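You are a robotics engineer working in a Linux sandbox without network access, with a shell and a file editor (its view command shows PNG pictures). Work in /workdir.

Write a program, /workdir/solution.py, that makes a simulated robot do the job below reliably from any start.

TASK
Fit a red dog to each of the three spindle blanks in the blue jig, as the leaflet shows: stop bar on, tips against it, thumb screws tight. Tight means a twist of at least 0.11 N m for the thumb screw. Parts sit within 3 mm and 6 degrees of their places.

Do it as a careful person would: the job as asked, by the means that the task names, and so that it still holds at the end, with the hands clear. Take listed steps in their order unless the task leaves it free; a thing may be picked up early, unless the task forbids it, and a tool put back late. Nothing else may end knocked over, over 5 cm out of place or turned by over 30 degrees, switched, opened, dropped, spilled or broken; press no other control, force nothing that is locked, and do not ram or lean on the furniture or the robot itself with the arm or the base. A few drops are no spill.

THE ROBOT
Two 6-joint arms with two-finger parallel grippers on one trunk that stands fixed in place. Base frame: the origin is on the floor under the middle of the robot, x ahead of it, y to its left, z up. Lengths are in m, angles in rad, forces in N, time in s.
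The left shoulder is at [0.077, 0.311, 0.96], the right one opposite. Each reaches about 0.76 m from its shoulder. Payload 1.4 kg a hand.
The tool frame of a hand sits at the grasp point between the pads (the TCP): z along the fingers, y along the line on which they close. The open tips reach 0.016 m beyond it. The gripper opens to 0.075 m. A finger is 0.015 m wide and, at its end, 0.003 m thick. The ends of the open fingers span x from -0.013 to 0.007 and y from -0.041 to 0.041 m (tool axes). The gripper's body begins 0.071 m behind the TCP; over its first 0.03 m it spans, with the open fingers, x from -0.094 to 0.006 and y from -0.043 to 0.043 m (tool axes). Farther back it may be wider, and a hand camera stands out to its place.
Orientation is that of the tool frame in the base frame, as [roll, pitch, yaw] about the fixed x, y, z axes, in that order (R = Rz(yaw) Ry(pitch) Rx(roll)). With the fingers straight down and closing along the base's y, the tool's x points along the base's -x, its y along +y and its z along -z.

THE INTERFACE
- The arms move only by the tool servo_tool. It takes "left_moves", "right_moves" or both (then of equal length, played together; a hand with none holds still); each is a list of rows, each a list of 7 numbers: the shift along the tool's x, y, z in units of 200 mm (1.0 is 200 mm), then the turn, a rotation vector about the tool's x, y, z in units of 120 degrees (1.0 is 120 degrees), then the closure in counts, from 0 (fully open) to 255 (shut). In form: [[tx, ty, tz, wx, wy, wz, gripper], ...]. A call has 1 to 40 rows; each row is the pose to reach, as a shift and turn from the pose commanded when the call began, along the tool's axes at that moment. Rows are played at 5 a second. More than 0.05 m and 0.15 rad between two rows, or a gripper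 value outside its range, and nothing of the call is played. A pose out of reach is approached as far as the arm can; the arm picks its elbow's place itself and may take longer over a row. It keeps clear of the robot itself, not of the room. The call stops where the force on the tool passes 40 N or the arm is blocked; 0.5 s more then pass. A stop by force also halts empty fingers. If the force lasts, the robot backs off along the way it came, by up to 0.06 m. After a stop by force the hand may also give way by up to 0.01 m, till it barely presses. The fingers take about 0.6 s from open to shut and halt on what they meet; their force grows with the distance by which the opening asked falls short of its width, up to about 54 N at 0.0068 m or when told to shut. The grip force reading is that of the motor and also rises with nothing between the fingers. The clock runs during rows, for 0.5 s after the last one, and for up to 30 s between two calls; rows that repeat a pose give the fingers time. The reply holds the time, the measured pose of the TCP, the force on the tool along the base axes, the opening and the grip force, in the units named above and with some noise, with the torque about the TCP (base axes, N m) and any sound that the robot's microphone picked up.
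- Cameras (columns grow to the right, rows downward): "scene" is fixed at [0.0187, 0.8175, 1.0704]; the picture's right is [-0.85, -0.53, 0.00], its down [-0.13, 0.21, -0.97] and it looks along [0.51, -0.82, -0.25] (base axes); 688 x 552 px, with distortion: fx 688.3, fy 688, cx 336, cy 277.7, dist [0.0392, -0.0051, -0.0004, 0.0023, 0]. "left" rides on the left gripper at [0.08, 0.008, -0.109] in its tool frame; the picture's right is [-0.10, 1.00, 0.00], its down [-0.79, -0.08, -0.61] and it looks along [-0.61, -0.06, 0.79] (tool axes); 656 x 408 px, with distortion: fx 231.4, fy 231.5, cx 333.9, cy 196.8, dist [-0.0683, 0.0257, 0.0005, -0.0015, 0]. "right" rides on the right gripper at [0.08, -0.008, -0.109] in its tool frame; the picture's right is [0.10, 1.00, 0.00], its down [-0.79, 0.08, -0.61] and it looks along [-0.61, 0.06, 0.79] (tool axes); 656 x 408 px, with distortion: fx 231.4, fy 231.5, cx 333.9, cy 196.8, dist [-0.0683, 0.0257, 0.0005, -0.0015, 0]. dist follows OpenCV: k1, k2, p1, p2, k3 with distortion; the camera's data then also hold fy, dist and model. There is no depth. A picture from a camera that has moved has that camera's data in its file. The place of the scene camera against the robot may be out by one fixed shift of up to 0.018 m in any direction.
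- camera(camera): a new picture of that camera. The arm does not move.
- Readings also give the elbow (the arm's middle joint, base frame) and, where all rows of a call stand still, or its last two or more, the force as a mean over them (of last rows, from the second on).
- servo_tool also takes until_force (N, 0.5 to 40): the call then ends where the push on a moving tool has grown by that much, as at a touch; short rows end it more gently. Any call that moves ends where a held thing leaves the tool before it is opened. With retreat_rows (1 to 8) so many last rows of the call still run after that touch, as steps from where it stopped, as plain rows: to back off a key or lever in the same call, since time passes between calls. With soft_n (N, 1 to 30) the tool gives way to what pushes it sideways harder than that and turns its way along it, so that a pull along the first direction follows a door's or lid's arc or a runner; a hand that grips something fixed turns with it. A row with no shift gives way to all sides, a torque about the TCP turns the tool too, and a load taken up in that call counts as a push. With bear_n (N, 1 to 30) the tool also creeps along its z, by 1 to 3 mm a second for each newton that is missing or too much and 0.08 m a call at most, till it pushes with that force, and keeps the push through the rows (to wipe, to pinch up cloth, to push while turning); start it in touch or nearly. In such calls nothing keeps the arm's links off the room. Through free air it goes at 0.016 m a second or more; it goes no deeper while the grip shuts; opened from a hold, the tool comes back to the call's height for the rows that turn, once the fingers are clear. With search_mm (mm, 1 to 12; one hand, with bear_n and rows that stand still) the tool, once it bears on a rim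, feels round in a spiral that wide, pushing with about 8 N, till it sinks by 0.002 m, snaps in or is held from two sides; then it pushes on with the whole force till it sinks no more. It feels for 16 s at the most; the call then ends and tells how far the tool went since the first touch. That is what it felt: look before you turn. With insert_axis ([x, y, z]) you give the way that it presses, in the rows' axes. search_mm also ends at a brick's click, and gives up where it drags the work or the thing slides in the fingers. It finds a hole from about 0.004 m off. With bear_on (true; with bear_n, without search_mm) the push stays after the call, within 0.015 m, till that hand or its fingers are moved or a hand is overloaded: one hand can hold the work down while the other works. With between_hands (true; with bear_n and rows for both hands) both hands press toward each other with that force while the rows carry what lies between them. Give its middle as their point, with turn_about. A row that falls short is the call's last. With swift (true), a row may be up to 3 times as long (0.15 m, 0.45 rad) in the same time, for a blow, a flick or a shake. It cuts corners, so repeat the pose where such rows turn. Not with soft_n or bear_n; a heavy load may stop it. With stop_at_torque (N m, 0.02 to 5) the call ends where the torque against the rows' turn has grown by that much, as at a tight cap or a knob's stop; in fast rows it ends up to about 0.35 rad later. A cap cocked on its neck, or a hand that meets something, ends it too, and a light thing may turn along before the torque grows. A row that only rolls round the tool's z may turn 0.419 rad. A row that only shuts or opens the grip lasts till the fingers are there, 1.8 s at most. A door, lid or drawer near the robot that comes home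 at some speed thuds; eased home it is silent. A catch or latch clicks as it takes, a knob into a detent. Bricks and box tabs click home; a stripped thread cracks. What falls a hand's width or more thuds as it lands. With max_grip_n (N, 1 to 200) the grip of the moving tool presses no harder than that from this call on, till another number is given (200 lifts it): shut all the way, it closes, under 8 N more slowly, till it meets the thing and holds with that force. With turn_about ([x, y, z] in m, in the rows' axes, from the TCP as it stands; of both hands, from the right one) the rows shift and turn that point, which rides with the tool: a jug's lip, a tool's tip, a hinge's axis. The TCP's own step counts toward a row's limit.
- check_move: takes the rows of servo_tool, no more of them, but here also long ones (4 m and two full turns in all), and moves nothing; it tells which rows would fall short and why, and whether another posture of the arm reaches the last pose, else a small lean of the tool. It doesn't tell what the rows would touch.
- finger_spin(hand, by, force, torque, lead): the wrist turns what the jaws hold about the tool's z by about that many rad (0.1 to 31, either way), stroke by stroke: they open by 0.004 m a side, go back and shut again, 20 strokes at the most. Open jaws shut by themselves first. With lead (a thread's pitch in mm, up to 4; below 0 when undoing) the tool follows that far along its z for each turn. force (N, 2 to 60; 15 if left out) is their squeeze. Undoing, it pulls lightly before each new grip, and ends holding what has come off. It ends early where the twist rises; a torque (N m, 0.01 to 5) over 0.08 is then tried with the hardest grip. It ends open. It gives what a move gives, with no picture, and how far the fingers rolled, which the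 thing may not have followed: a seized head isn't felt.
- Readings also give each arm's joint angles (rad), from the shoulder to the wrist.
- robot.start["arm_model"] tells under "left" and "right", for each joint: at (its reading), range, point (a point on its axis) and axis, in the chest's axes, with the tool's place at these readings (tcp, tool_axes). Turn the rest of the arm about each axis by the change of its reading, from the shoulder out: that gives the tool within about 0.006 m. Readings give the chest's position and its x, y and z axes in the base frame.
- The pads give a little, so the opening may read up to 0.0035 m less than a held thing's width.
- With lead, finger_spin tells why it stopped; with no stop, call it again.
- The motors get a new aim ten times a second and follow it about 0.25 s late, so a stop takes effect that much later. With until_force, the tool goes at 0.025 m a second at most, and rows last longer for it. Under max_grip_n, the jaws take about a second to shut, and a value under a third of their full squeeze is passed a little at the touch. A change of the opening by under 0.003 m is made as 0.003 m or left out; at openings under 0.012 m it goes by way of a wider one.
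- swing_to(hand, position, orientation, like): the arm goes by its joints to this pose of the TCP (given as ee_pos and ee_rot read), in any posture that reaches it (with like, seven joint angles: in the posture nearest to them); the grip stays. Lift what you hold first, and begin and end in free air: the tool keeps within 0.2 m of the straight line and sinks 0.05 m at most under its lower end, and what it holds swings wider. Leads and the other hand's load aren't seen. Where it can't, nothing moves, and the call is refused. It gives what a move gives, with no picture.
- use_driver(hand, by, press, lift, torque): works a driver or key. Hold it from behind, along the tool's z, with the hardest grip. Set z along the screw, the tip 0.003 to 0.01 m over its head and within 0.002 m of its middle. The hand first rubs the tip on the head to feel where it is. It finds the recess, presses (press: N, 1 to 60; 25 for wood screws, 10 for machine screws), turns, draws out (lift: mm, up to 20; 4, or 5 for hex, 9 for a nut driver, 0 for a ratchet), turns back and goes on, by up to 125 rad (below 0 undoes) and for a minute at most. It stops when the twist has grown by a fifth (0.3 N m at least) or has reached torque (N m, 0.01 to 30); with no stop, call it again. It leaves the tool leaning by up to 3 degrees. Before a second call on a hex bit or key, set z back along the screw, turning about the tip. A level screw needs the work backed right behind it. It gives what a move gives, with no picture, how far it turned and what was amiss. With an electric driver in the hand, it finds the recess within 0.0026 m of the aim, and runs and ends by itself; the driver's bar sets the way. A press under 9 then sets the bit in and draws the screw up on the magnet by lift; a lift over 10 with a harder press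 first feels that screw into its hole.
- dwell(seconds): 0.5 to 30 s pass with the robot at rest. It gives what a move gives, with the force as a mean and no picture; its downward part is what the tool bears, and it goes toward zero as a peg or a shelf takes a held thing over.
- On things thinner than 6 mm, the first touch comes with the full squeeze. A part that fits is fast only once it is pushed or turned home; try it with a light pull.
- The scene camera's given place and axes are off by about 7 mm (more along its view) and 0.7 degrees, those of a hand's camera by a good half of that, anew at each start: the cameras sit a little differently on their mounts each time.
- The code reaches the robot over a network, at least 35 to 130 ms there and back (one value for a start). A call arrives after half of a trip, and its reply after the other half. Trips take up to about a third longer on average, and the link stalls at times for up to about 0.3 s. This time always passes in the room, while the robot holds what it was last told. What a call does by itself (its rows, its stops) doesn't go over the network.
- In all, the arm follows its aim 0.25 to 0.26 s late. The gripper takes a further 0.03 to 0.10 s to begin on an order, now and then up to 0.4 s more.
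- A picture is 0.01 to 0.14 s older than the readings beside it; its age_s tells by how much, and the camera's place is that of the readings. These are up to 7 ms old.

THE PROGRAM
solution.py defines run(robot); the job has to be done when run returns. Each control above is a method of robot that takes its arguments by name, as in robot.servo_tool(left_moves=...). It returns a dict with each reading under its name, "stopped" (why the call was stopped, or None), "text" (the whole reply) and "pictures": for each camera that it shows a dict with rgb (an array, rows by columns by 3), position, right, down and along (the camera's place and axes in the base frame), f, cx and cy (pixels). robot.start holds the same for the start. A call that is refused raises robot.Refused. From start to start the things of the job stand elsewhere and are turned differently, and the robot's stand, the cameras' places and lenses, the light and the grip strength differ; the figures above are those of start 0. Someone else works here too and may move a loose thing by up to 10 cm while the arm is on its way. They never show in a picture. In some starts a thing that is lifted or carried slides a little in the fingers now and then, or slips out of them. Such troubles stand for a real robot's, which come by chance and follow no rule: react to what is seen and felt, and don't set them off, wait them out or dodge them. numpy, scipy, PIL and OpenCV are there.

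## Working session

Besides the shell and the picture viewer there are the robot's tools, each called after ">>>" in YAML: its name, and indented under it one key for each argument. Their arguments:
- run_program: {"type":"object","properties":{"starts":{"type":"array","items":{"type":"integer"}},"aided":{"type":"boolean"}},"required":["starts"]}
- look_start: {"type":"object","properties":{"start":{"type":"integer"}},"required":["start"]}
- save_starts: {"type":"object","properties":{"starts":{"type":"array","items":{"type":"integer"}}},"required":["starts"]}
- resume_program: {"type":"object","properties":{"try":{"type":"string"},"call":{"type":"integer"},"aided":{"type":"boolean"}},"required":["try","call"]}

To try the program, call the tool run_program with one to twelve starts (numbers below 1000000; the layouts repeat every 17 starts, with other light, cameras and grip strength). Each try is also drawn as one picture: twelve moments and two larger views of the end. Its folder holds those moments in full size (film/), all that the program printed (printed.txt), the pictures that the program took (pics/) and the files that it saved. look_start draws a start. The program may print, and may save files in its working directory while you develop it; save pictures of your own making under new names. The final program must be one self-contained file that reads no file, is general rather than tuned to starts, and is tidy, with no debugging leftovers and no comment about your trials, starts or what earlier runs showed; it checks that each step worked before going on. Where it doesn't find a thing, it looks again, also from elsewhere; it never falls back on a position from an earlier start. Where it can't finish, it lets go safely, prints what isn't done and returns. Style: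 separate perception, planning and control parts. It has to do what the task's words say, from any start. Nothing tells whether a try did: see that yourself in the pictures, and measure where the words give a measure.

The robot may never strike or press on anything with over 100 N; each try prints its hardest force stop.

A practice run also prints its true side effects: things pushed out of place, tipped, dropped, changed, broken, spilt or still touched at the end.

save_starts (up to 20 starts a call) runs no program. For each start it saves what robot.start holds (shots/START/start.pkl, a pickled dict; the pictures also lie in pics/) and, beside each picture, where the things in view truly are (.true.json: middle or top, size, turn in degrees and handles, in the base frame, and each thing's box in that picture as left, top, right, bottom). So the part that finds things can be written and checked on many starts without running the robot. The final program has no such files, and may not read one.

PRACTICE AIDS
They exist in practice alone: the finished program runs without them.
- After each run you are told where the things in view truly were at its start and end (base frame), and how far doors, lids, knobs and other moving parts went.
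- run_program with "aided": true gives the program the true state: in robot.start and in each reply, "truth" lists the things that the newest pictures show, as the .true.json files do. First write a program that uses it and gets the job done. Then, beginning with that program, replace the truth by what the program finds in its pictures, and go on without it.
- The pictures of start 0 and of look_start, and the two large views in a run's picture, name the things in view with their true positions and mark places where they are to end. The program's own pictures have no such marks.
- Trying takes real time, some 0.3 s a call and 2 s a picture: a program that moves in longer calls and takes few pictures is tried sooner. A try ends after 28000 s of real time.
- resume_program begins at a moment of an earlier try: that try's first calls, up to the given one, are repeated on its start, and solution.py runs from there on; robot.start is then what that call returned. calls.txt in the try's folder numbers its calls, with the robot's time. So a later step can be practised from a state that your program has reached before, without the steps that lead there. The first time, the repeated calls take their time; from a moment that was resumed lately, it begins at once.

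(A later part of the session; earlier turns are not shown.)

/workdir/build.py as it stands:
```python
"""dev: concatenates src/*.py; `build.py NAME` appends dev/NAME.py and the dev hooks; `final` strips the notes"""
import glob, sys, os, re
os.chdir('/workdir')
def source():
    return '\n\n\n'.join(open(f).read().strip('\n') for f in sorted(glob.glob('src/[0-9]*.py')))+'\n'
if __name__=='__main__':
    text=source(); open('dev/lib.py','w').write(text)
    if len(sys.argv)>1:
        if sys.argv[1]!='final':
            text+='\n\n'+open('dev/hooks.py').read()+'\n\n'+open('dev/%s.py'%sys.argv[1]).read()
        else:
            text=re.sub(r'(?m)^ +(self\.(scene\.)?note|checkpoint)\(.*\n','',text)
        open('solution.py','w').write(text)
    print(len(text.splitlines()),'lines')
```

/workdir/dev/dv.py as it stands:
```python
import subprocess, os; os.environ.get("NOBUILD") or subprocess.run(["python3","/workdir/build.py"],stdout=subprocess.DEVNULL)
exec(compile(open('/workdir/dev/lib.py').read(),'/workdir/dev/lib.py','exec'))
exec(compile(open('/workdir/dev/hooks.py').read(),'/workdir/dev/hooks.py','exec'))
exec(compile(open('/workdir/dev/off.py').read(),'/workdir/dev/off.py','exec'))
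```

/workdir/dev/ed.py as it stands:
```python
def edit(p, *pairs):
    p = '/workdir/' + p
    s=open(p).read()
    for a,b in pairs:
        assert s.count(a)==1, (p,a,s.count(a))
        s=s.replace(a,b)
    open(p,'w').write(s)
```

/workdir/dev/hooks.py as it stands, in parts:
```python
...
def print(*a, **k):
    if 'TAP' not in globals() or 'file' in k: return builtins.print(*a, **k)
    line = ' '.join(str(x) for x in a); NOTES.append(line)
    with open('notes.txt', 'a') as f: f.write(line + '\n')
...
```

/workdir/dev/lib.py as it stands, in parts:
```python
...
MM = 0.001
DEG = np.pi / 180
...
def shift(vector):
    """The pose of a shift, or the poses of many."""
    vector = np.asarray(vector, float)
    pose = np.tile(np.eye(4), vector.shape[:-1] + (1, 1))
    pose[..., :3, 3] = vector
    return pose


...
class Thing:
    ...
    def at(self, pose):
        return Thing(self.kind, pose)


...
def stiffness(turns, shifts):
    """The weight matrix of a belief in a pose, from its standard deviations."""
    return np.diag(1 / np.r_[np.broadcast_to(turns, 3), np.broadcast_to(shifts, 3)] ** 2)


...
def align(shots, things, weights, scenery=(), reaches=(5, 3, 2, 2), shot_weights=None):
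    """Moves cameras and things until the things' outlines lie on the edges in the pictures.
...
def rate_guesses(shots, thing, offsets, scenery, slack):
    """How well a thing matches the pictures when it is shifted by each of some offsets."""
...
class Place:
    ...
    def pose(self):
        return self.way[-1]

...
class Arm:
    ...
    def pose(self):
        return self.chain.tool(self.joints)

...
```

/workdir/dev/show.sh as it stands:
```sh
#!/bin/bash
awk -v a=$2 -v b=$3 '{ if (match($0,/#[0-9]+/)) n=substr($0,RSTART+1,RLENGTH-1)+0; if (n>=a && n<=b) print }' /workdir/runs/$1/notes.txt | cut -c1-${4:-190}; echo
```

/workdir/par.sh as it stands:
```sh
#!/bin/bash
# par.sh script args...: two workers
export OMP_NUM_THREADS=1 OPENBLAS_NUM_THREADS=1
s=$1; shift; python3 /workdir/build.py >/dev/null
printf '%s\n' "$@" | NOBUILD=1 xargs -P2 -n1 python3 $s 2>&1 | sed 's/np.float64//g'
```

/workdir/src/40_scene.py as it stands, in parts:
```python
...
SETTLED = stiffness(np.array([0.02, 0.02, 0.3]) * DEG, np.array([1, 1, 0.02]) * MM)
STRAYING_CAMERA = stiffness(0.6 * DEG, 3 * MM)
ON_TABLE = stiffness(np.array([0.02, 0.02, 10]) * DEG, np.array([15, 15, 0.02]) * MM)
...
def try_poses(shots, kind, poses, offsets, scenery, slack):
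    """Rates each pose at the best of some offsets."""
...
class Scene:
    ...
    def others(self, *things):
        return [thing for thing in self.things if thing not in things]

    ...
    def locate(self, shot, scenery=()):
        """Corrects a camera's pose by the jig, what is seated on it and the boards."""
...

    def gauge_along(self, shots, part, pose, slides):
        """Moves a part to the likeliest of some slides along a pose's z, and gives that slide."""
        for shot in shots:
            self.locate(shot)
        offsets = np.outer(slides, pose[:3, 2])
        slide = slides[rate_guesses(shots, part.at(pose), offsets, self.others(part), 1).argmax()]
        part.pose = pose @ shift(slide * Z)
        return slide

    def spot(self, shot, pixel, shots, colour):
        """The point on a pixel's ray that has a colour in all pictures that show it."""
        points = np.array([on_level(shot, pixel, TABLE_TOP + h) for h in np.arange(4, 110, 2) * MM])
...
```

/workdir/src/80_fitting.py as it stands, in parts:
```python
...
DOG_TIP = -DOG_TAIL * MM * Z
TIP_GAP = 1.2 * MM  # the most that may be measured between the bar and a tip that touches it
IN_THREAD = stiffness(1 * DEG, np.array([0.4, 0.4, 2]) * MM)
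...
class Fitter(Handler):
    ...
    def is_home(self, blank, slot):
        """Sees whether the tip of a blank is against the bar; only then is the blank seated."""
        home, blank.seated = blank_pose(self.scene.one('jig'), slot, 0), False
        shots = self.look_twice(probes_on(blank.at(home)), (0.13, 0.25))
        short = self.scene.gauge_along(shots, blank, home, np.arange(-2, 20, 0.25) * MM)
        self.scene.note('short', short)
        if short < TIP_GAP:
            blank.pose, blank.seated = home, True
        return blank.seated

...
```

```bash
cd /workdir && python3 - <<'E'
exec(open('/workdir/dev/ed.py').read())
edit('src/40_scene.py',
('''    def gauge_along(self, shots, part, pose, slides):
        """Moves a part to the likeliest of some slides along a pose's z, and gives that slide."""
        for shot in shots:
            self.locate(shot)
        offsets = np.outer(slides, pose[:3, 2])
        slide = slides[rate_guesses(shots, part.at(pose), offsets, self.others(part), 1).argmax()]
        part.pose = pose @ shift(slide * Z)
        return slide
''','''    def gauge_along(self, shots, part, pose, slides):
        """Measures how far along a pose's z a part lies, within some slides, and moves it there."""
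        for shot in shots:
            self.locate(shot)
        scenery, offsets = self.others(part), np.outer(slides, pose[:3, 2])
        (_, guess), = try_poses(shots, part.kind, [pose], offsets, scenery, 1)
        fit = align(shots, [part.at(guess)], [SLIDING], scenery, (3, 2, 2))
        slide = (fit.poses[-1] - pose)[:3, 3] @ pose[:3, 2]
        part.pose = pose @ shift(slide * Z)
        return slide
'''),
("STRAYING_CAMERA = ","SLIDING = stiffness(0.3 * DEG, 3 * MM)\nSTRAYING_CAMERA = "))
edit('src/80_fitting.py',("TIP_GAP = 1.2 * MM","TIP_GAP = 0.5 * MM"),("np.arange(-2, 20, 0.25) * MM","np.arange(-2, 20, 0.5) * MM"))
E
python3 /tmp/g1.py special; ./par.sh /tmp/g1.py $(ls runs | grep -E '^04[234]_') > /tmp/g1.out; grep -v '^R' /tmp/g1.out | head; python3 - <<'E'
import numpy as np
R=[l.split() for l in open('/tmp/g1.out') if l.startswith('R')]
A=np.array([[float(x) for x in r[3:]] for r in R]); np.set_printoptions(precision=2,suppress=True)
print('online A B C s1 s2')
for s in (55,0,-55):
    a=A[A[:,0]==s,1:]; print(s,len(a),'mean',a.mean(0),'sd',a.std(0),'max',a.max(0),'min',a.min(0))
for r in R:
    if max(float(x) for x in r[4:8])>0.1: print(*r)
E
```

```text
[1.39 1.41 1.4  1.41 1.24]
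[4.39 4.39 4.32 4.6  4.31]
Traceback (most recent call last):
  File "/tmp/g1.py", line 41, in <module>
    for run,n,old,job,slot in cases(run): print('R',run,n,slot,'%.2f'%(old*1e3),*estimates(job,shots_of(run,job,[n,-1]),slot).round(2),flush=True)
                                                                                               ~~~~~~~~^^^^^^^^^^^^^^^^
  File "/tmp/g1.py", line 13, in shots_of
    s=Shot(p,arm.balance,side,readings,LOOKING_GAP,[]); arm.calibration.place(s); out.append(s)
             ^^^^^^^^^^^
AttributeError: 'Arm' object has no attribute 'balance'
Traceback (most recent call last):
  File "/tmp/g1.py", line 41, in <module>
online A B C s1 s2
55 40 mean [-0.81 -0.92 -0.93 -0.93 -0.97 -1.02] sd [0.48 0.36 0.37 0.34 0.39 0.44] max [ 1.    0.03 -0.03 -0.16 -0.09 -0.  ] min [-1.5  -1.6  -1.6  -1.59 -1.69 -1.61]
0 40 mean [-0.53 -0.69 -0.69 -0.66 -0.68 -0.76] sd [0.4  0.27 0.27 0.23 0.33 0.26] max [ 0.75 -0.24 -0.23 -0.23 -0.19 -0.04] min [-1.25 -1.2  -1.26 -1.2  -1.53 -1.35]
-55 40 mean [-0.54 -0.77 -0.8  -0.78 -0.74 -0.9 ] sd [0.4  0.33 0.36 0.32 0.42 0.29] max [ 0.25 -0.26 -0.24 -0.31 -0.17 -0.3 ] min [-1.5  -1.31 -1.35 -1.33 -1.38 -1.38]
R 043_start53 567 -55.0 0.25 -0.42 -0.45 -0.35 -0.32 -0.34
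R 043_start56 424 55.0 1.00 0.03 -0.03 -0.16 -0.09 -0.18
R 043_start58 291 55.0 0.25 -1.43 -1.59 -1.5 -1.52 -1.61
R 043_start59 798 0.0 0.25 -0.24 -0.26 -0.31 -0.21 -0.72
R 043_start60 337 0.0 0.75 -0.99 -0.96 -0.7 -0.64 -0.97
R 044_start69 372 0.0 0.25 -0.62 -0.66 -0.62 -0.86 -0.32
```

```bash
cd /workdir && sed -i 's/^TIP_GAP = 0.5 \* MM/TIP_GAP = 0.8 * MM/' src/80_fitting.py && cat dev/smoke.py | head -60; ./par.sh dev/smoke.py 043_start53 044_start67 | tail -8; python3 build.py x_all
```

```text
exec(open('/workdir/dev/dv.py').read())
# kinematic mock: perfect perception, checks only that the control code runs
import glob; Shot.__setstate__=lambda s,d: s.__dict__.update(d)
job=undump(glob.glob('runs/%s/ck_*finding*.pkl'%sys.argv[1])[0]); job.searches=np.zeros(len(SEARCH_SPOTS)); job.unclear=[]; job.link=job.arms[0].link; job.fumbles=0; job.rakes=0; job.blanks={}
class R:
    Refused=KeyError
    def __init__(s): s.rep=dict(job.link.reply); s.aim={a.side:a.ideal.tool(a.aim) for a in job.arms}; s.turns=0
    def servo_tool(s,**k):
        for side in SIDES:
            if side+'_moves' in k:
                r=np.array(k[side+'_moves'][-1]); s.aim[side]=P=s.aim[side]@shift(r[:3]*.2)@turn(r[3:6]*120*DEG)
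                a=job.arms[SIDES.index(side)]; q=a.ideal.joints(P)-a.senses*(JOINT_LAG-BACKLASH)*0
                s.rep[side+'_ee_pos']=P[:3,3]; s.rep[side+'_ee_rot']=Rotation.from_matrix(P[:3,:3]).as_euler('xyz')
                s.rep[side+'_finger_gap']=max(WIDE_OPEN*(1-r[6]/255),W[0]); s.rep[side+'_moment']=[0,0,0.02 if D[0]<13 else 0.004*k.get('max_grip_n',G[0])]; G[0]=k.get('max_grip_n',G[0])
        s.rep.update(stopped=None,text='',clock=s.rep['clock']+1); return dict(s.rep)
    def swing_to(s,**k): return dict(s.rep)
W=[0];D=[7];G=[8]
job.link.robot=R(); globals()['JOINT_LAG']=JOINT_LAG*1e-3; globals()['BACKLASH']=BACKLASH*0
Cell.shoot=lambda s,a: types.SimpleNamespace(eye=(a.pose@a.calibration.mount)[:3,3],bystanders=[])
Scene.locate=lambda *a:None; Scene.shows=lambda *a:True; Scene.track=lambda *a:True; Arm.trim_by=lambda *a:None
Scene.register=Scene.update=lambda *a:None; Scene.recognise=lambda s,n,a,sh,e:Measure(PARTS[n],e[0],.9,200)
Scene.gauge_along=lambda *a:0.0; Handler.check_hold=lambda *a:None
_take=Handler.take
def take(s,a,p,t): W[0]=t.width; D[0]=7; _take(s,a,p,t)
Handler.take=take
def gauge(s,*a): D[0]=min(D[0]+.8,13.3); return D[0]
Fitter.gauge=gauge
Fitter.feel_in=lambda s,a,e,*x: s.move_load(a,e)
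_lg=Handler.let_go
def checkpoint(j,t): print(sys.argv[1],'ck',t,flush=True) if t=='setback' else 0
Scene.note=lambda s,*a: print(sys.argv[1],*[_fmt(x) for x in a]) if a[0] in('aside','plan') else None
_fi=lambda s,a,e,*x: (s.move_load(a,e), print(sys.argv[1],'   feel',a.load.kind,a.joints))
Fitter.feel_in=_fi
job.done=1; globals()["JOINT_STIFFNESS"]=JOINT_STIFFNESS*1e4; ATTEMPTS=2
print(job.work()); job.stand_back()
          ~~~~~~~~^^
  File "/workdir/dev/lib.py", line 3122, in work
    method(*arguments)
    ~~~~~~^^^^^^^^^^^^
  File "/workdir/dev/lib.py", line 3084, in fit_screw
    screw = self.screws[slot] = self.put(screw_place(dog), self.seat_screw)
            ^^^^^^^^^^^
AttributeError: 'Job' object has no attribute 'screws'
3305 lines
```

```bash
cd /workdir && sed -i 's/job.blanks={}$/job.blanks={}; job.screws={}/' dev/smoke.py && ./par.sh dev/smoke.py 043_start53 044_start67 | grep -v feel | tail -8; python3 build.py x_all
```

```text
044_start67 plan left 4.066 False [ 2.  20.5 -2.2] rpy [-90.   0. 180.] (0.37 0.45 2.15 0.29 1.74 0.63)
044_start67 aside
044_start67 plan left 0.5144 True [-4.3  0.   5.5] rpy [180.  42. 180.] (-0.18 0.98 1.52 0.95 1.97 -0.91)
044_start67 plan right 1.886 True [-7.2  0.   5.5] rpy [180.  60. 180.] (1.18 1.03 1.38 0.87 2.03 -1.52)
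044_start67 plan left 1.438 False [10.7  0.  -3. ] rpy [  0. -84.   0.] (0.17 0.39 2.45 0.41 1.47 1.23)
044_start67 aside
044_start67 plan left 0.4622 True [-3.8  0.   5.9] rpy [180.  36. 180.] (-0.85 0.77 2.03 0.4 0.99 1.5)
[]
3305 lines
```

>>> run_program:
  starts: [72,73,74,75,76,77,78,79,80,81]

```text
start 72: the program ran to its end; ended at 2029 s after 1012 calls; force stops 0; side effects: none; picture: runs/050_start72/film.png
truly, at the start (base frame, m): stop bar middle [0.65, 0.127, 0.761], turned 54.0 degrees; carrier dog middle [0.555, 0.176, 0.784], turned -89.0 degrees; spindle blank middle [0.451, -0.354, 0.77], turned 165.0 degrees; carrier dog middle [0.557, 0.116, 0.784], turned -89.0 degrees; spindle blank middle [0.501, -0.352, 0.77], turned 91.0 degrees; carrier dog middle [0.558, 0.057, 0.784], turned -89.0 degrees; spindle blank middle [0.551, -0.351, 0.77], turned 18.0 degrees; thumb screw middle [0.449, 0.158, 0.753], turned -127.0 degrees; thumb screw middle [0.386, 0.112, 0.751], turned -94.0 degrees; thumb screw middle [0.435, 0.046, 0.751], turned -143.0 degrees; blank board middle [0.501, -0.352, 0.755], turned -89.0 degrees; dog board middle [0.557, 0.116, 0.763], turned -89.0 degrees
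truly, at the end (base frame, m): stop bar middle [0.54, -0.036, 0.795], turned 89.0 degrees; carrier dog middle [0.595, -0.062, 0.785], turned -91.0 degrees; spindle blank middle [0.595, -0.114, 0.798], turned 0.0 degrees; carrier dog middle [0.485, -0.062, 0.785], turned -90.0 degrees; spindle blank middle [0.485, -0.113, 0.798], turned -180.0 degrees; carrier dog middle [0.54, -0.062, 0.785], turned -92.0 degrees; spindle blank middle [0.54, -0.114, 0.798], turned 0.0 degrees; thumb screw middle [0.595, -0.062, 0.82], turned -108.0 degrees; thumb screw middle [0.54, -0.062, 0.82], turned 128.0 degrees; thumb screw middle [0.485, -0.062, 0.82], turned -171.0 degrees; blank board middle [0.501, -0.352, 0.755], turned -89.0 degrees
survey@64 .. stop_bar@116 . fdog@157 . mdog@198 . ndog@243 s-1.2 fblank@299 s-1.2 mblank@344 s-0.6 nblank@389 . !![#430 servo_tool: stopped in row 3 (right hand): the held thing left the tool; the commanded pose is now the measured one] !!far thumb screw: the right arm was stopped (stopped in row 3 (right hand): the held thing left the tool; the commanded pose is now the measured one)@431
 search !!far thumb screw: the screw is not where it was@451
 !!far thumb screw: the screw is not where it was@461
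 search s-1.0 T27:-0.01/0.06 T27:0.06/0.03 T27:0.06/0.05 T27:0.06/0.06 T27:0.04/0.04 T27:0.03/0.05 T27:0.25/0.23 fscrew@645 . s-0.4 T27:0.2/0.27 mscrew@814 . s-1.0 T27:0.17/0.21 T36:0.22/0.22 nscrew@990 s0.0 s-0.5 s-1.0 tips_against_the_bar@1011 end@1012 
SUMMARY all done clock 2029.3 cpu 295 MB 317

start 73: the program ran to its end; ended at 2341 s after 1156 calls; force stops 0; side effects: none; picture: runs/050_start73/film.png
truly, at the start (base frame, m): stop bar middle [0.603, 0.409, 0.761], turned 136.0 degrees; carrier dog middle [0.504, 0.425, 0.784], turned -84.0 degrees; spindle blank middle [0.491, -0.169, 0.77], turned 168.0 degrees; carrier dog middle [0.51, 0.366, 0.784], turned -84.0 degrees; spindle blank middle [0.541, -0.165, 0.77], turned 94.0 degrees; carrier dog middle [0.516, 0.306, 0.784], turned -84.0 degrees; spindle blank middle [0.591, -0.161, 0.77], turned 21.0 degrees; thumb screw middle [0.324, 0.468, 0.751], turned 157.0 degrees; thumb screw middle [0.403, 0.38, 0.753], turned -124.0 degrees; thumb screw middle [0.485, 0.204, 0.751], turned -44.0 degrees; dog board middle [0.51, 0.366, 0.763], turned -84.0 degrees; blank board middle [0.541, -0.165, 0.755], turned -86.0 degrees
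truly, at the end (base frame, m): stop bar middle [0.54, 0.164, 0.795], turned 90.0 degrees; carrier dog middle [0.595, 0.138, 0.785], turned -93.0 degrees; spindle blank middle [0.595, 0.086, 0.798], turned 0.0 degrees; carrier dog middle [0.54, 0.138, 0.785], turned -93.0 degrees; spindle blank middle [0.54, 0.086, 0.798], turned 0.0 degrees; carrier dog middle [0.485, 0.138, 0.785], turned -93.0 degrees; spindle blank middle [0.485, 0.086, 0.798], turned 0.0 degrees; thumb screw middle [0.595, 0.138, 0.82], turned -177.0 degrees; thumb screw middle [0.54, 0.138, 0.82], turned 86.0 degrees; thumb screw middle [0.485, 0.138, 0.82], turned 125.0 degrees; dog board middle [0.51, 0.366, 0.763], turned -84.0 degrees
survey@64 . stop_bar@104 . fdog@141 . mdog@186 . ndog@223 aside s-0.6 fblank@322 s-0.6 mblank@379 s-1.0 nblank@435 .... s-1.1 T27:0.17/0.16 T36:0.19/0.13 T45:0.2/0.23 fscrew@669 ..... !!middle thumb screw: the screw does not find its hole@734
 . s-1.0 T27:0.22/0.19 mscrew@900 aside . s-1.1 T27:0.16/0.18 T36:0.14/0.17 T45:0.22/0.21 nscrew@1134 s-0.7 s-0.9 s-1.1 tips_against_the_bar@1155 end@1156 
SUMMARY all done clock 2341.1 cpu 318 MB 321

start 74: the program ran to its end; ended at 2088 s after 1082 calls; force stops 1, the hardest at 40 N; side effects: none; picture: runs/050_start74/film.png
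truly, at the start (base frame, m): stop bar middle [0.65, 0.254, 0.761], turned 9.0 degrees; carrier dog middle [0.572, 0.302, 0.784], turned -81.0 degrees; spindle blank middle [0.468, -0.206, 0.77], turned 154.0 degrees; carrier dog middle [0.581, 0.243, 0.784], turned -81.0 degrees; spindle blank middle [0.518, -0.215, 0.77], turned 80.0 degrees; carrier dog middle [0.59, 0.184, 0.784], turned -81.0 degrees; spindle blank middle [0.567, -0.223, 0.77], turned 7.0 degrees; thumb screw middle [0.407, 0.319, 0.751], turned -103.0 degrees; thumb screw middle [0.482, 0.248, 0.758], turned -80.0 degrees; thumb screw middle [0.374, 0.18, 0.751], turned 48.0 degrees; dog board middle [0.581, 0.243, 0.763], turned -81.0 degrees; blank board middle [0.518, -0.215, 0.755], turned -100.0 degrees
truly, at the end (base frame, m): stop bar middle [0.54, 0.065, 0.795], turned 90.0 degrees; carrier dog middle [0.595, 0.038, 0.785], turned -93.0 degrees; spindle blank middle [0.595, -0.014, 0.798], turned 0.0 degrees; carrier dog middle [0.54, 0.038, 0.785], turned -93.0 degrees; spindle blank middle [0.54, -0.013, 0.798], turned 0.0 degrees; carrier dog middle [0.485, 0.038, 0.785], turned -93.0 degrees; spindle blank middle [0.485, -0.013, 0.798], turned -180.0 degrees; thumb screw middle [0.485, 0.038, 0.82], turned 121.0 degrees; thumb screw middle [0.595, 0.038, 0.82], turned 145.0 degrees; thumb screw middle [0.54, 0.038, 0.82], turned 134.0 degrees; blank board middle [0.517, -0.215, 0.755], turned -100.0 degrees; dog board middle [0.581, 0.243, 0.763], turned -81.0 degrees
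survey@64 . stop_bar@102 .... !!far dog: the dog does not find its hole@166
 . fdog@189 . mdog@230 . ndog@269 s-0.6 fblank@323 s-0.3 mblank@368 s-1.3 nblank@423 !![#449 servo_tool: stopped in row 1 (left hand): the force on the tool passed its limit at 40 N (the readings are from after the stop); the commanded p ... s-0.9 T27:0.27/0.31 fscrew@658 !![#684 servo_tool: stopped in row 7 (left hand): the held thing left the tool; the commanded pose is now the measured one] !!middle thumb screw: the left arm was stopped (stopped in row 7 (left hand): the held thing left the tool; the commanded pose is now the measured one)@685
 search ... s-1.1 T27:0.28/0.21 mscrew@888 . s-0.3 T27:0.03/0.02 T27:0.23/0.28 nscrew@1059 s-0.8 s-0.9 s-1.1 tips_against_the_bar@1081 end@1082 
SUMMARY all done clock 2087.6 cpu 286 MB 335

start 75: the program ran to its end; ended at 2254 s after 1106 calls; force stops 0; side effects: none; picture: runs/050_start75/film.png
truly, at the start (base frame, m): stop bar middle [0.705, 0.263, 0.751], turned 179.0 degrees; carrier dog middle [0.515, 0.311, 0.784], turned -81.0 degrees; spindle blank middle [0.528, -0.232, 0.77], turned 145.0 degrees; carrier dog middle [0.525, 0.252, 0.784], turned -81.0 degrees; spindle blank middle [0.575, -0.248, 0.77], turned 71.0 degrees; carrier dog middle [0.534, 0.192, 0.784], turned -81.0 degrees; spindle blank middle [0.623, -0.265, 0.77], turned -3.0 degrees; thumb screw middle [0.388, 0.303, 0.757], turned -177.0 degrees; thumb screw middle [0.481, 0.289, 0.758], turned 80.0 degrees; thumb screw middle [0.434, 0.118, 0.751], turned -116.0 degrees; dog board middle [0.525, 0.252, 0.763], turned -81.0 degrees
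truly, at the end (base frame, m): stop bar middle [0.54, 0.065, 0.795], turned 90.0 degrees; carrier dog middle [0.595, 0.038, 0.785], turned -93.0 degrees; spindle blank middle [0.595, -0.013, 0.798], turned 0.0 degrees; carrier dog middle [0.54, 0.038, 0.785], turned -93.0 degrees; spindle blank middle [0.54, -0.013, 0.798], turned 0.0 degrees; carrier dog middle [0.485, 0.038, 0.785], turned -93.0 degrees; spindle blank middle [0.485, -0.013, 0.798], turned -180.0 degrees; thumb screw middle [0.54, 0.038, 0.82], turned 153.0 degrees; thumb screw middle [0.595, 0.038, 0.82], turned 107.0 degrees; thumb screw middle [0.485, 0.038, 0.82], turned -102.0 degrees; dog board middle [0.525, 0.252, 0.763], turned -81.0 degrees
survey@64 !!stop bar: the bar is not where it was@71
 search . stop_bar@125 . fdog@160 . mdog@195 . ndog@234 s-0.5 fblank@291 s-1.1 mblank@345 s-0.9 nblank@400 aside . s-0.3 T27:0.25/0.21 fscrew@650 aside . s-1.1 T27:0.32/0.33 mscrew@857 ..... !!near thumb screw: the screw does not find its hole@929
 . s-0.9 T27:0.22/0.24 nscrew@1083 s-1.1 s-0.1 s-0.2 tips_against_the_bar@1105 end@1106 
SUMMARY all done clock 2254.1 cpu 325 MB 321

start 76: the program ran to its end; ended at 2150 s after 1039 calls; force stops 0; side effects: none; picture: runs/050_start76/film.png
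truly, at the start (base frame, m): stop bar middle [0.684, 0.22, 0.76], turned -104.0 degrees; carrier dog middle [0.572, 0.251, 0.784], turned -91.0 degrees; spindle blank middle [0.384, -0.269, 0.77], turned 140.0 degrees; carrier dog middle [0.571, 0.191, 0.784], turned -91.0 degrees; spindle blank middle [0.43, -0.29, 0.77], turned 66.0 degrees; carrier dog middle [0.571, 0.131, 0.784], turned -91.0 degrees; spindle blank middle [0.475, -0.31, 0.77], turned -7.0 degrees; thumb screw middle [0.424, 0.266, 0.751], turned -179.0 degrees; thumb screw middle [0.446, 0.229, 0.751], turned 152.0 degrees; thumb screw middle [0.498, 0.095, 0.758], turned 1.0 degrees; blank board middle [0.43, -0.29, 0.755], turned -114.0 degrees; dog board middle [0.571, 0.191, 0.763], turned -91.0 degrees
truly, at the end (base frame, m): stop bar middle [0.54, 0.014, 0.795], turned -90.0 degrees; carrier dog middle [0.54, -0.012, 0.785], turned -93.0 degrees; spindle blank middle [0.54, -0.064, 0.798], turned 0.0 degrees; carrier dog middle [0.485, -0.012, 0.785], turned -91.0 degrees; spindle blank middle [0.485, -0.064, 0.798], turned 180.0 degrees; carrier dog middle [0.595, -0.012, 0.785], turned -93.0 degrees; spindle blank middle [0.595, -0.064, 0.798], turned 0.0 degrees; thumb screw middle [0.54, -0.012, 0.82], turned 102.0 degrees; thumb screw middle [0.485, -0.012, 0.82], turned 126.0 degrees; thumb screw middle [0.595, -0.012, 0.82], turned 124.0 degrees; blank board middle [0.429, -0.289, 0.755], turned -114.0 degrees
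survey@64 . stop_bar@100 . fdog@137 .. mdog@190 . ndog@227 s-1.1 fblank@277 s-0.6 mblank@326 s-0.4 nblank@377 aside . s-1.1 T27:0.18/0.13 T36:0.22/0.18 T45:0.26/0.22 fscrew@656 . s-0.4 T27:0.21/0.24 mscrew@839 .. s-1.0 T27:0.05/0.02 T27:0.19/0.22 nscrew@1017 s-0.7 s-0.7 s-0.9 tips_against_the_bar@1038 end@1039 
SUMMARY all done clock 2149.8 cpu 279 MB 326

start 77: the program ran to its end; ended at 2263 s after 1101 calls; force stops 0; side effects: none; picture: runs/050_start77/film.png
truly, at the start (base frame, m): stop bar middle [0.643, 0.318, 0.761], turned 0.0 degrees; carrier dog middle [0.574, 0.379, 0.784], turned -90.0 degrees; spindle blank middle [0.481, -0.14, 0.77], turned 147.0 degrees; carrier dog middle [0.573, 0.319, 0.784], turned -90.0 degrees; spindle blank middle [0.529, -0.154, 0.77], turned 74.0 degrees; carrier dog middle [0.573, 0.259, 0.784], turned -90.0 degrees; spindle blank middle [0.577, -0.168, 0.77], turned 0.0 degrees; thumb screw middle [0.501, 0.469, 0.751], turned 80.0 degrees; thumb screw middle [0.409, 0.325, 0.751], turned 142.0 degrees; thumb screw middle [0.409, 0.239, 0.751], turned 8.0 degrees; dog board middle [0.573, 0.319, 0.763], turned -90.0 degrees
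truly, at the end (base frame, m): stop bar middle [0.54, 0.164, 0.795], turned -90.0 degrees; carrier dog middle [0.595, 0.138, 0.785], turned -93.0 degrees; spindle blank middle [0.485, 0.086, 0.798], turned 0.0 degrees; carrier dog middle [0.54, 0.138, 0.785], turned -93.0 degrees; spindle blank middle [0.595, 0.086, 0.798], turned 0.0 degrees; carrier dog middle [0.485, 0.138, 0.785], turned -93.0 degrees; spindle blank middle [0.54, 0.086, 0.798], turned 180.0 degrees; thumb screw middle [0.595, 0.138, 0.82], turned 98.0 degrees; thumb screw middle [0.485, 0.138, 0.82], turned 111.0 degrees; thumb screw middle [0.54, 0.138, 0.82], turned -178.0 degrees; dog board middle [0.573, 0.319, 0.763], turned -90.0 degrees
survey@64 . stop_bar@104 .. fdog@153 . mdog@196 . ndog@231 aside s-1.6 fblank@319 s-0.8 mblank@376 s-1.1 nblank@432 ..... !!far thumb screw: the screw does not find its hole@501
 aside ... s-1.0 T27:0.23/0.24 fscrew@727 . s-1.1 T27:0.24/0.22 mscrew@896 . s-0.1 T27:0.24/0.23 nscrew@1079 s-0.1 s-0.7 s-0.2 tips_against_the_bar@1100 end@1101 
SUMMARY all done clock 2262.6 cpu 307 MB 327

start 78: the program ran to its end; ended at 2185 s after 1106 calls; force stops 0; side effects: none; picture: runs/050_start78/film.png
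truly, at the start (base frame, m): stop bar middle [0.687, 0.291, 0.76], turned -48.0 degrees; carrier dog middle [0.576, 0.326, 0.784], turned -96.0 degrees; spindle blank middle [0.514, -0.235, 0.77], turned 151.0 degrees; carrier dog middle [0.57, 0.266, 0.784], turned -96.0 degrees; spindle blank middle [0.563, -0.246, 0.77], turned 78.0 degrees; carrier dog middle [0.564, 0.206, 0.784], turned -96.0 degrees; spindle blank middle [0.611, -0.256, 0.77], turned 4.0 degrees; thumb screw middle [0.549, 0.341, 0.758], turned 31.0 degrees; thumb screw middle [0.41, 0.196, 0.751], turned -172.0 degrees; thumb screw middle [0.477, 0.183, 0.758], turned -10.0 degrees; dog board middle [0.57, 0.266, 0.763], turned -96.0 degrees
truly, at the end (base frame, m): stop bar middle [0.54, 0.064, 0.795], turned -90.0 degrees; carrier dog middle [0.485, 0.038, 0.785], turned -91.0 degrees; spindle blank middle [0.595, -0.014, 0.798], turned 180.0 degrees; carrier dog middle [0.54, 0.038, 0.785], turned -92.0 degrees; spindle blank middle [0.54, -0.014, 0.798], turned -180.0 degrees; carrier dog middle [0.595, 0.038, 0.785], turned -93.0 degrees; spindle blank middle [0.485, -0.014, 0.798], turned 180.0 degrees; thumb screw middle [0.595, 0.038, 0.82], turned 79.0 degrees; thumb screw middle [0.485, 0.038, 0.82], turned 162.0 degrees; thumb screw middle [0.54, 0.038, 0.82], turned -140.0 degrees; dog board middle [0.57, 0.266, 0.763], turned -96.0 degrees; blank board middle [0.563, -0.246, 0.755], turned -102.0 degrees
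survey@64 . stop_bar@108 . fdog@153 . mdog@196 . ndog@239 aside s-1.0 fblank@327 s-0.6 mblank@382 s-1.0 nblank@427 aside !![#456 servo_tool: stopped in row 11 (left hand): the held thing left the tool; the commanded pose is now the measured one] !!far thumb screw: the left arm was stopped (stopped in row 11 (left hand): the held thing left the tool; the commanded pose is now the measured one)@457
 search aside ... s-0.8 T27:0.24/0.24 fscrew@701 . s-0.9 T27:0.22/0.24 mscrew@881 . s-0.4 T27:0.18/0.21 T36:0.15/0.21 T45:0.21/0.25 nscrew@1083 s-0.8 s-1.0 s-0.9 tips_against_the_bar@1105 end@1106 
SUMMARY all done clock 2184.9 cpu 320 MB 323

start 79: the program ran to its end; ended at 2059 s after 1008 calls; force stops 0; side effects: none; picture: runs/050_start79/film.png
truly, at the start (base frame, m): stop bar middle [0.617, 0.294, 0.761], turned -90.0 degrees; carrier dog middle [0.529, 0.383, 0.784], turned -89.0 degrees; spindle blank middle [0.514, -0.136, 0.77], turned 130.0 degrees; carrier dog middle [0.53, 0.323, 0.784], turned -89.0 degrees; spindle blank middle [0.556, -0.163, 0.77], turned 57.0 degrees; carrier dog middle [0.531, 0.263, 0.784], turned -89.0 degrees; spindle blank middle [0.598, -0.191, 0.77], turned -17.0 degrees; thumb screw middle [0.371, 0.378, 0.751], turned 125.0 degrees; thumb screw middle [0.397, 0.316, 0.751], turned -130.0 degrees; thumb screw middle [0.512, 0.202, 0.751], turned -105.0 degrees; dog board middle [0.53, 0.323, 0.763], turned -89.0 degrees
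truly, at the end (base frame, m): stop bar middle [0.54, 0.164, 0.795], turned -90.0 degrees; carrier dog middle [0.595, 0.138, 0.785], turned -93.0 degrees; spindle blank middle [0.595, 0.086, 0.798], turned 0.0 degrees; carrier dog middle [0.54, 0.138, 0.785], turned -93.0 degrees; spindle blank middle [0.485, 0.086, 0.798], turned 0.0 degrees; carrier dog middle [0.485, 0.138, 0.785], turned -93.0 degrees; spindle blank middle [0.54, 0.086, 0.798], turned 0.0 degrees; thumb screw middle [0.54, 0.138, 0.82], turned 103.0 degrees; thumb screw middle [0.485, 0.138, 0.82], turned 123.0 degrees; thumb screw middle [0.595, 0.138, 0.82], turned 102.0 degrees; dog board middle [0.53, 0.323, 0.763], turned -89.0 degrees
survey@64 . stop_bar@108 . fdog@143 . mdog@178 . ndog@213 s-1.4 fblank@270 s-1.0 mblank@318 s-1.0 nblank@374 aside .. s-1.1 T27:0.31/0.3 fscrew@580 aside . s-1.0 T27:0.24/0.25 mscrew@774 aside . s-1.1 T27:0.25/0.23 nscrew@986 s-0.9 s-0.4 s-0.9 tips_against_the_bar@1007 end@1008 
SUMMARY all done clock 2059.1 cpu 303 MB 321

start 80: the program ran to its end; ended at 2089 s after 1075 calls; force stops 0; side effects: none; picture: runs/050_start80/film.png
truly, at the start (base frame, m): stop bar middle [0.658, 0.179, 0.761], turned 49.0 degrees; carrier dog middle [0.55, 0.235, 0.784], turned -90.0 degrees; spindle blank middle [0.444, -0.319, 0.77], turned 175.0 degrees; carrier dog middle [0.55, 0.175, 0.784], turned -90.0 degrees; spindle blank middle [0.493, -0.309, 0.77], turned 102.0 degrees; carrier dog middle [0.55, 0.115, 0.784], turned -90.0 degrees; spindle blank middle [0.542, -0.299, 0.77], turned 28.0 degrees; thumb screw middle [0.462, 0.308, 0.751], turned -12.0 degrees; thumb screw middle [0.406, 0.212, 0.751], turned -170.0 degrees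; thumb screw middle [0.427, 0.134, 0.751], turned 114.0 degrees; blank board middle [0.493, -0.309, 0.755], turned -78.0 degrees; dog board middle [0.55, 0.175, 0.763], turned -90.0 degrees
truly, at the end (base frame, m): stop bar middle [0.54, 0.014, 0.795], turned 90.0 degrees; carrier dog middle [0.54, -0.012, 0.785], turned -93.0 degrees; spindle blank middle [0.54, -0.064, 0.798], turned 0.0 degrees; carrier dog middle [0.595, -0.012, 0.785], turned -93.0 degrees; spindle blank middle [0.485, -0.064, 0.798], turned 0.0 degrees; carrier dog middle [0.485, -0.012, 0.785], turned -93.0 degrees; spindle blank middle [0.595, -0.064, 0.798], turned 0.0 degrees; thumb screw middle [0.595, -0.012, 0.82], turned 126.0 degrees; thumb screw middle [0.485, -0.012, 0.82], turned 101.0 degrees; thumb screw middle [0.54, -0.012, 0.82], turned 153.0 degrees; blank board middle [0.493, -0.309, 0.755], turned -78.0 degrees
survey@64 . stop_bar@108 . fdog@143 ... mdog@204 . ndog@249 s-1.4 fblank@303 s-0.7 mblank@358 s-0.6 nblank@405 . s-0.8 T27:0.03/0.04 T27:0.18/0.21 T36:0.2/0.27 fscrew@622 . s-1.4 T27:0.33/0.3 mscrew@810 ..... !!near thumb screw: the screw does not find its hole@882
 .. s-0.9 T27:0.02/0.05 T27:0.05/-0.01 T27:0.3/0.29 nscrew@1053 s-0.8 s-0.8 s-0.8 tips_against_the_bar@1074 end@1075 
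SUMMARY all done clock 2089.2 cpu 273 MB 326

start 81: the program ran to its end; ended at 2163 s after 1080 calls; force stops 0; side effects: none; picture: runs/050_start81/film.png
truly, at the start (base frame, m): stop bar middle [0.64, 0.276, 0.761], turned 167.0 degrees; carrier dog middle [0.58, 0.309, 0.784], turned -97.0 degrees; spindle blank middle [0.407, -0.24, 0.77], turned 171.0 degrees; carrier dog middle [0.572, 0.249, 0.784], turned -97.0 degrees; spindle blank middle [0.456, -0.234, 0.77], turned 97.0 degrees; carrier dog middle [0.565, 0.189, 0.784], turned -97.0 degrees; spindle blank middle [0.506, -0.228, 0.77], turned 23.0 degrees; thumb screw middle [0.523, 0.403, 0.751], turned -69.0 degrees; thumb screw middle [0.454, 0.269, 0.751], turned -143.0 degrees; thumb screw middle [0.384, 0.155, 0.751], turned -156.0 degrees; blank board middle [0.456, -0.234, 0.755], turned -83.0 degrees; dog board middle [0.572, 0.249, 0.763], turned -97.0 degrees
truly, at the end (base frame, m): stop bar middle [0.54, 0.065, 0.795], turned 90.0 degrees; carrier dog middle [0.595, 0.038, 0.785], turned -93.0 degrees; spindle blank middle [0.595, -0.013, 0.798], turned 0.0 degrees; carrier dog middle [0.485, 0.038, 0.785], turned -93.0 degrees; spindle blank middle [0.54, -0.013, 0.798], turned 0.0 degrees; carrier dog middle [0.54, 0.038, 0.785], turned -92.0 degrees; spindle blank middle [0.485, -0.013, 0.798], turned -180.0 degrees; thumb screw middle [0.485, 0.038, 0.82], turned -145.0 degrees; thumb screw middle [0.54, 0.038, 0.82], turned 125.0 degrees; thumb screw middle [0.595, 0.038, 0.82], turned 70.0 degrees; blank board middle [0.456, -0.234, 0.755], turned -83.0 degrees; dog board middle [0.572, 0.249, 0.763], turned -97.0 degrees
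survey@64 . stop_bar@108 .. fdog@161 . mdog@206 . ndog@251 s-0.6 fblank@307 s-0.6 mblank@360 s-0.4 nblank@415 ... s-0.6 T27:0.19/0.15 T36:0.28/0.21 fscrew@644 .. s-0.9 T27:0.24/0.21 mscrew@832 aside !!near thumb screw: the hand does not get to the screw@888
 . s-0.3 T27:0.23/0.26 nscrew@1057 s-0.5 s-0.7 s-0.8 tips_against_the_bar@1079 end@1080 
SUMMARY all done clock 2162.8 cpu 273 MB 318
```

```bash
cd /workdir; cp -r src backup/src11; dev/show.sh 050_start74 423 490 | cut -c1-260 | head -20; echo; dev/show.sh 050_start73 669 760 | cut -c1-200 | head -20; echo;  dev/show.sh 050_start75 857 950 | cut -c1-200 | head -20; echo; dev/show.sh 050_start77 432 560 | cut -c1-200 | head -24; echo;  dev/show.sh 050_start80 810 910 | cut -c1-200 | head -20; echo; dev/show.sh 050_start81 832 930 | cut -c1-200 | head -20; echo; dev/show.sh 050_start74 102 189 | cut -c1-200
```

```text
#423 short -0.001253
checkpoint 423 near_blank clock 764.5 cpu 182
#431 adopt screw 0.68 350 [467.6 262.3 762.7] rpy [-23.   68.4  82.8]
#431 plan left 5.817 True [-11.1   0.    7.1] rpy [180.  66. 180.] (-0.01 0.54 2.5 -0.61 1.59 1.55)
#448 approach rot [ 0.14  0.86 -0.14] mm [-2.99 -1.4  -1.86]
   [#449 servo_tool: stopped in row 1 (left hand): the force on the tool passed its limit at 40 N (the readings are from after the stop); the commanded pose is now the measured one]
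#450 gap 0.0214 0.022 rot [-0.08  0.35 -0.05] mm [-1.66 -1.31  0.24]
#452 hold ((0.73 131) (0.71 136) (0.7 128) (0.68 125)) rot [-0.1  -5.03  0.18] mm [-0.33  0.29 -1.44]
#463 tip miss [-0.1   3.47 -0.32] [-0.9   0.44  0.  ] (0.27 0.81 1.66 -0.34 0.82 -0.47)
#471 tip miss [0.79 1.8  0.27] [-0.9   0.44  0.  ] (0.27 0.82 1.65 -0.32 0.81 -0.48)
#479 tip miss [-0.48  2.56 -6.49] [-0.97 -0.24  0.  ] (0.3 0.81 1.63 -0.25 0.88 -0.53)
#485 confirm screw True rot [-2.27 -1.61  0.  ] mm [-0.57  0.9   0.1 ]


#676 adopt screw 0.8439 378 [410.9 368.3 751.6] rpy [-176.2   83.1   -1.4]
#676 plan left 3.721 True [10.5  0.   3.9] rpy [180. -60. 180.] (-0.19 0.44 2.5 -0.42 1.5 -0.29)
#687 approach rot [-0.06 -0.02  0.17] mm [-0.22  0.23 -0.19]
#688 gap 0.0204 0.022 rot [-0.06 -0.02  0.17] mm [-0.22  0.33 -0.19]
#690 hold ((0.97 58) (0.7 60) (0.66 41) (0.96 55)) rot [-0.09 -0.62 -0.16] mm [ 0.11  0.07 -0.38]
#701 tip miss [-1.47 -0.9   0.02] [-0.94  0.34  0.  ] (0 1.08 1.4 0.42 0.4 1.78)
#709 tip miss [-1.28 -0.21  0.1 ] [-0.94  0.34  0.  ] (0 1.08 1.41 0.39 0.37 1.77)
#717 tip miss [-1.12 -0.12  0.32] [-0.94 -0.34  0.  ] (0.01 1.04 1.4 0.47 0.47 1.74)
#725 tip miss [-1.    0.83 -0.45] [-0.5   0.87  0.  ] (-0.01 1.11 1.39 0.39 0.33 1.81)
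#733 tip miss [-1.25 -0.34  0.07] [-0.94  0.34  0.  ] (0 1.07 1.4 0.42 0.4 1.77)
middle thumb screw: the screw does not find its hole
checkpoint 734 setback clock 1413.4 cpu 248
#739 hold ((0.87 75) (0.85 75) (0.74 73) (0.89 74)) rot [-0.54 -1.53 -1.4 ] mm [-0.52  0.1   0.22]
#740 hold ((0.87 75) (0.84 76) (0.7 63) (0.88 75)) rot [0.03 0.07 0.05] mm [-0.05 -0.01  0.1 ]
#751 tip miss [ 0.91  1.21 -6.18] [-0.94  0.34  0.  ] (-0 1.08 1.4 0.41 0.42 1.77)
#757 confirm screw True rot [ 1.14 -0.44  0.  ] mm [ 0.15 -0.01 -0.63]


#864 adopt screw 0.7095 327 [422.9 134.  751.4] rpy [  8.1  89.2 161.9]
#864 plan right 2.399 True [-9.3  0.   9.3] rpy [180.  54. 180.] (1.13 1.32 0.85 0.79 2.18 -1.54)
#882 approach rot [ 0.22 -0.43  0.13] mm [2.28 1.28 6.22]
#883 gap 0.0206 0.022 rot [ 0.52 -0.63  0.11] mm [3.04 2.17 6.28]
#885 hold ((0.87 122) (0.84 135) (0.86 126) (0.72 145)) rot [-1.06 -2.21  1.35] mm [ 0.18 -0.32  1.06]
#896 tip miss [-0.57  1.18 -0.27] [-0.77 -0.64  0.  ] (0.52 0.68 1.8 -0.22 0.88 -0.59)
#904 tip miss [ 0.16  1.57 -0.23] [-0.77 -0.64  0.  ] (0.52 0.69 1.79 -0.21 0.88 -0.59)
#912 tip miss [ 0.73 -1.31 -0.82] [-0.18 -0.98  0.  ] (0.49 0.71 1.75 -0.17 0.83 -0.55)
#920 tip miss [-7.74  4.81 -0.18] [-1.    0.01  0.  ] (0.55 0.67 1.75 -0.09 0.93 -0.64)
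#928 tip miss [-0.22 -1.17 -0.57] [-0.77 -0.64  0.  ] (0.51 0.69 1.77 -0.18 0.87 -0.59)
near thumb screw: the screw does not find its hole
checkpoint 929 setback clock 1844.4 cpu 292
#934 hold ((0.63 130) (0.71 133) (0.6 130) (0.68 127)) rot [ 0.05  0.05 -0.09] mm [-2.97  0.43  4.84]
#935 hold ((0.73 132) (0.8 136) (0.76 135) (0.49 142)) rot [-0.32 -0.06  0.46] mm [-2.08  0.12  3.22]
#946 tip miss [-0.94 -2.76 -5.79] [-0.77 -0.64  0.  ] (0.51 0.69 1.78 -0.17 0.88 -0.59)


#432 short -0.001113
checkpoint 432 near_blank clock 853.1 cpu 198
#439 adopt screw 0.7577 355 [499.2 463.  752.1] rpy [  0.3  88.7 -60.9]
#439 plan left 2.899 True [8.4 0.  3.5] rpy [180. -60. 180.] (-0.26 1.08 1.11 1.09 2.06 1.84)
#454 approach rot [ 0.18 -0.2   0.04] mm [ 0.94 -0.47  0.88]
#455 gap 0.0206 0.022 rot [ 0.23 -0.28  0.04] mm [ 1.03 -0.47  0.87]
#457 hold ((0.85 53) (0.89 56) (0.89 66) (0.94 33)) rot [ 0.07 -0.38  0.12] mm [ 0.04 -0.02  0.36]
#468 tip miss [6.28 0.55 7.16] [-0.96  0.29  0.  ] (-0.03 1.2 1.11 0.57 0.42 1.76)
#476 tip miss [ 2.02 -0.33  8.47] [-0.96  0.29  0.  ] (-0.03 1.19 1.14 0.54 0.38 1.77)
#484 tip miss [-5.63 -4.7   0.17] [-0.92 -0.4   0.  ] (-0.02 1.18 1.13 0.64 0.47 1.74)
#492 tip miss [ 2.95 -1.8  12.89] [-0.55  0.84  0.  ] (-0.04 1.23 1.07 0.6 0.33 1.79)
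#500 tip miss [ 4.26 -1.6   8.62] [-0.96  0.29  0.  ] (-0.04 1.2 1.13 0.54 0.39 1.77)
far thumb screw: the screw does not find its hole
checkpoint 501 setback clock 954.1 cpu 214
#506 hold ((0.94 67) (0.78 80) (0.94 67) (0.94 64)) rot [-0.34 -0.17 -0.75] mm [-1.15 -0.12  1.32]
#507 hold ((0.93 67) (0.8 75) (0.96 57) (0.94 66)) rot [0.05 0.36 0.11] mm [-0.65 -0.08  0.92]
#507 aside
#519 adopt screw 0.7376 362 [353.7  97.8 751.6] rpy [  10.9   89.8 -122.4]
#519 plan left 0.8158 True [-5.4  0.   4.5] rpy [180.  54. 180.] (0.99 0.85 1.87 0.59 2.15 -1.29)
#536 approach rot [ 0.58 -0.64 -0.29] mm [ 1.39 -0.16  3.06]
#537 gap 0.0206 0.022 rot [ 0.58 -0.64 -0.29] mm [ 1.29 -0.25  2.96]
#539 hold ((0.94 131) (0.92 129) (0.55 121) (0.91 139)) rot [ 0.17 -1.77 -0.23] mm [ 0.18 -0.48  2.19]
#550 tip miss [-0.4   1.72 -0.01] [-0.96  0.29  0.  ] (0.1 0.77 1.55 0.15 0.8 -0.79)
#558 tip miss [-3.11  5.84 -0.19] [-0.96  0.29  0.  ] (0.11 0.77 1.56 0.14 0.81 -0.78)

#818 adopt screw 0.6913 392 [401.7 221.5 750.1] rpy [173.5  87.6 -85.8]
#818 plan left 1.167 True [-7.8  0.   8. ] rpy [180.  54. 180.] (-0.2 0.77 2.12 0.29 0.91 1.55)
#835 approach rot [-0.49 -0.23  0.03] mm [ 0.87 -0.67  6.21]
#836 gap 0.0205 0.022 rot [-0.51 -0.14 -0.04] mm [ 0.68 -0.87  6.22]
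#838 hold ((0.91 130) (0.89 132) (0.88 130) (0.69 108)) rot [ 0.09  1.22 -0.13] mm [-1.58 -0.6   3.87]
#849 tip miss [1.87 1.68 1.32] [-0.8  0.6  0. ] (0.48 0.58 2.03 -0.43 1.01 -0.39)
#857 tip miss [-0.62  2.12  1.31] [-0.8  0.6  0. ] (0.49 0.57 2.03 -0.42 1.02 -0.4)
#865 tip miss [-2.04 -0.07  0.84] [-1.   -0.06  0.  ] (0.52 0.56 2 -0.32 1.08 -0.45)
#873 tip miss [-1.05  1.39  1.35] [-0.23  0.97  0.  ] (0.46 0.6 2 -0.4 0.95 -0.35)
#881 tip miss [ 2.43 -0.98  0.82] [-0.8  0.6  0. ] (0.52 0.58 1.91 -0.2 1.1 -0.44)
near thumb screw: the screw does not find its hole
checkpoint 882 setback clock 1675.5 cpu 239
#887 hold ((0.79 123) (0.78 134) (0.72 120) (0.77 135)) rot [-0.2  -0.29  0.22] mm [-1.01 -0.2   0.92]
#888 hold ((0.8 122) (0.85 124) (0.84 135) (0.62 104)) rot [ 0.01 -0.08 -0.01] mm [-1.68 -0.3   2.57]
#899 tip miss [3.67 0.51 1.12] [-0.8  0.6  0. ] (0.52 0.58 1.9 -0.18 1.1 -0.44)
#907 tip miss [-0.46 -0.97 -5.48] [-0.8  0.6  0. ] (0.52 0.59 1.9 -0.18 1.11 -0.42)


#839 adopt screw 0.7859 355 [538.8 404.3 751.6] rpy [ 160.7   88.8 -178.7]
#839 plan left 1.209 False [-9.   0.  -0.7] rpy [ 0. 78.  0.] (-0.21 1.04 1.16 0.74 1.61 0.13)
#856 approach rot [ 0.01 -0.12  0.06] mm [-0.41  1.23 -0.23]
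#857 gap 0.0206 0.022 rot [-0.01 -0.06  0.17] mm [-0.81  1.13 -0.24]
#859 hold ((0.9 114) (0.71 128) (0.71 129) (0.52 136)) rot [-0.05 -0.01 -0.22] mm [-0.65 -0.15  0.66]
#859 aside
#871 adopt screw 0.6777 375 [339.8 522.2 749.1] rpy [  8.2  73.8 135.9]
#871 plan left 1.662 True [-9.3  0.   9.3] rpy [180.  54. 180.] (-0.96 0.8 1.78 0.71 1.23 1.26)
#888 approach rot [-1.66 -0.86  0.53] mm [-2.34 -1.74 12.34]
near thumb screw: the hand does not get to the screw
checkpoint 888 setback clock 1725.2 cpu 237
#899 adopt screw 0.7483 302 [338.  519.5 753.2] rpy [ -5.3  69.5 125.6]
#899 plan left 1.612 True [-3.8  0.   5.9] rpy [180.  36. 180.] (-1.04 0.86 1.82 0.65 1.02 1.18)
#912 approach rot [-0.2   0.04  0.34] mm [-0.96  0.    0.87]
#913 gap 0.0206 0.022 rot [-0.2   0.04  0.34] mm [-1.06  0.2   0.87]
#915 hold ((0.96 98) (0.9 96) (0.96 98) (0.87 91)) rot [ 0.02 -0.31 -0.01] mm [-0.75 -0.31 -0.1 ]
#926 tip miss [ 0.74  0.1  -5.07] [-0.85  0.53  0.  ] (0.46 0.59 1.75 0.19 1.18 -0.58)


#102 confirm bar True rot [1.14 0.02 0.02] mm [-0.46  0.    0.35]
checkpoint 102 stop_bar clock 213.4 cpu 75
#110 adopt dog 0.7676 340 [561.  307.2 798.4] rpy [ -1.7  -0.1 -81. ]
#110 plan left 0.8613 True [ 0.  -4.3  7.5] rpy [-180.   42.  -90.] (0.01 0.66 1.83 -0.03 1.67 0.13)
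#127 approach rot [-0.06 -0.39  0.23] mm [1.64 1.21 1.76]
#128 gap 0.0118 0.0118 rot [-0.04 -0.5   0.23] mm [1.64 1.21 1.74]
#130 hold ((0.72 152) (0.92 156) (0.8 207) (0.81 184)) rot [ 0.04 -1.11 -0.31] mm [-4.82 -0.24  3.47]
#141 tip miss [-6.02 -0.31 -0.13] [-0.71  0.7   0.  ] (0.51 0.83 1.39 0.21 1.87 0.43)
#149 tip miss [-1.05 -6.64 -1.62] [-0.7  -0.71  0.  ] (0.57 0.9 1.26 0.32 1.99 0.39)
#157 tip miss [ 0.35  3.74 -0.99] [-0.71  0.7   0.  ] (0.51 0.82 1.42 0.19 1.89 0.43)
#165 tip miss [ -4.8  -14.99  -1.96] [-0.7  -0.71  0.  ] (0.58 0.9 1.27 0.31 1.97 0.39)
far dog: the dog does not find its hole
checkpoint 166 setback clock 307.8 cpu 93
#171 hold ((0.92 154) (0.97 158) (0.92 149) (0.9 150)) rot [-0.06 -0.87 -0.13] mm [ 0.72 -0.03 -0.23]
#172 hold ((0.92 154) (0.97 158) (0.94 172) (0.84 149)) rot [-0.14 -0.06 -0.08] mm [ 0.15 -0.01 -0.46]
#183 tip miss [ 1.17  1.15 -0.96] [-0.71  0.7   0.  ] (0.51 0.83 1.41 0.19 1.88 0.43)
#184 dog down rot [-0.18 -1.4   0.25] mm [ 5.48 -1.21 10.32] [0.6 0.9 7.1]
#189 confirm dog True rot [0.47 0.51 0.06] mm [-0.31 -0.12  0.04]
checkpoint 189 far_dog clock 339.7 cpu 96
```

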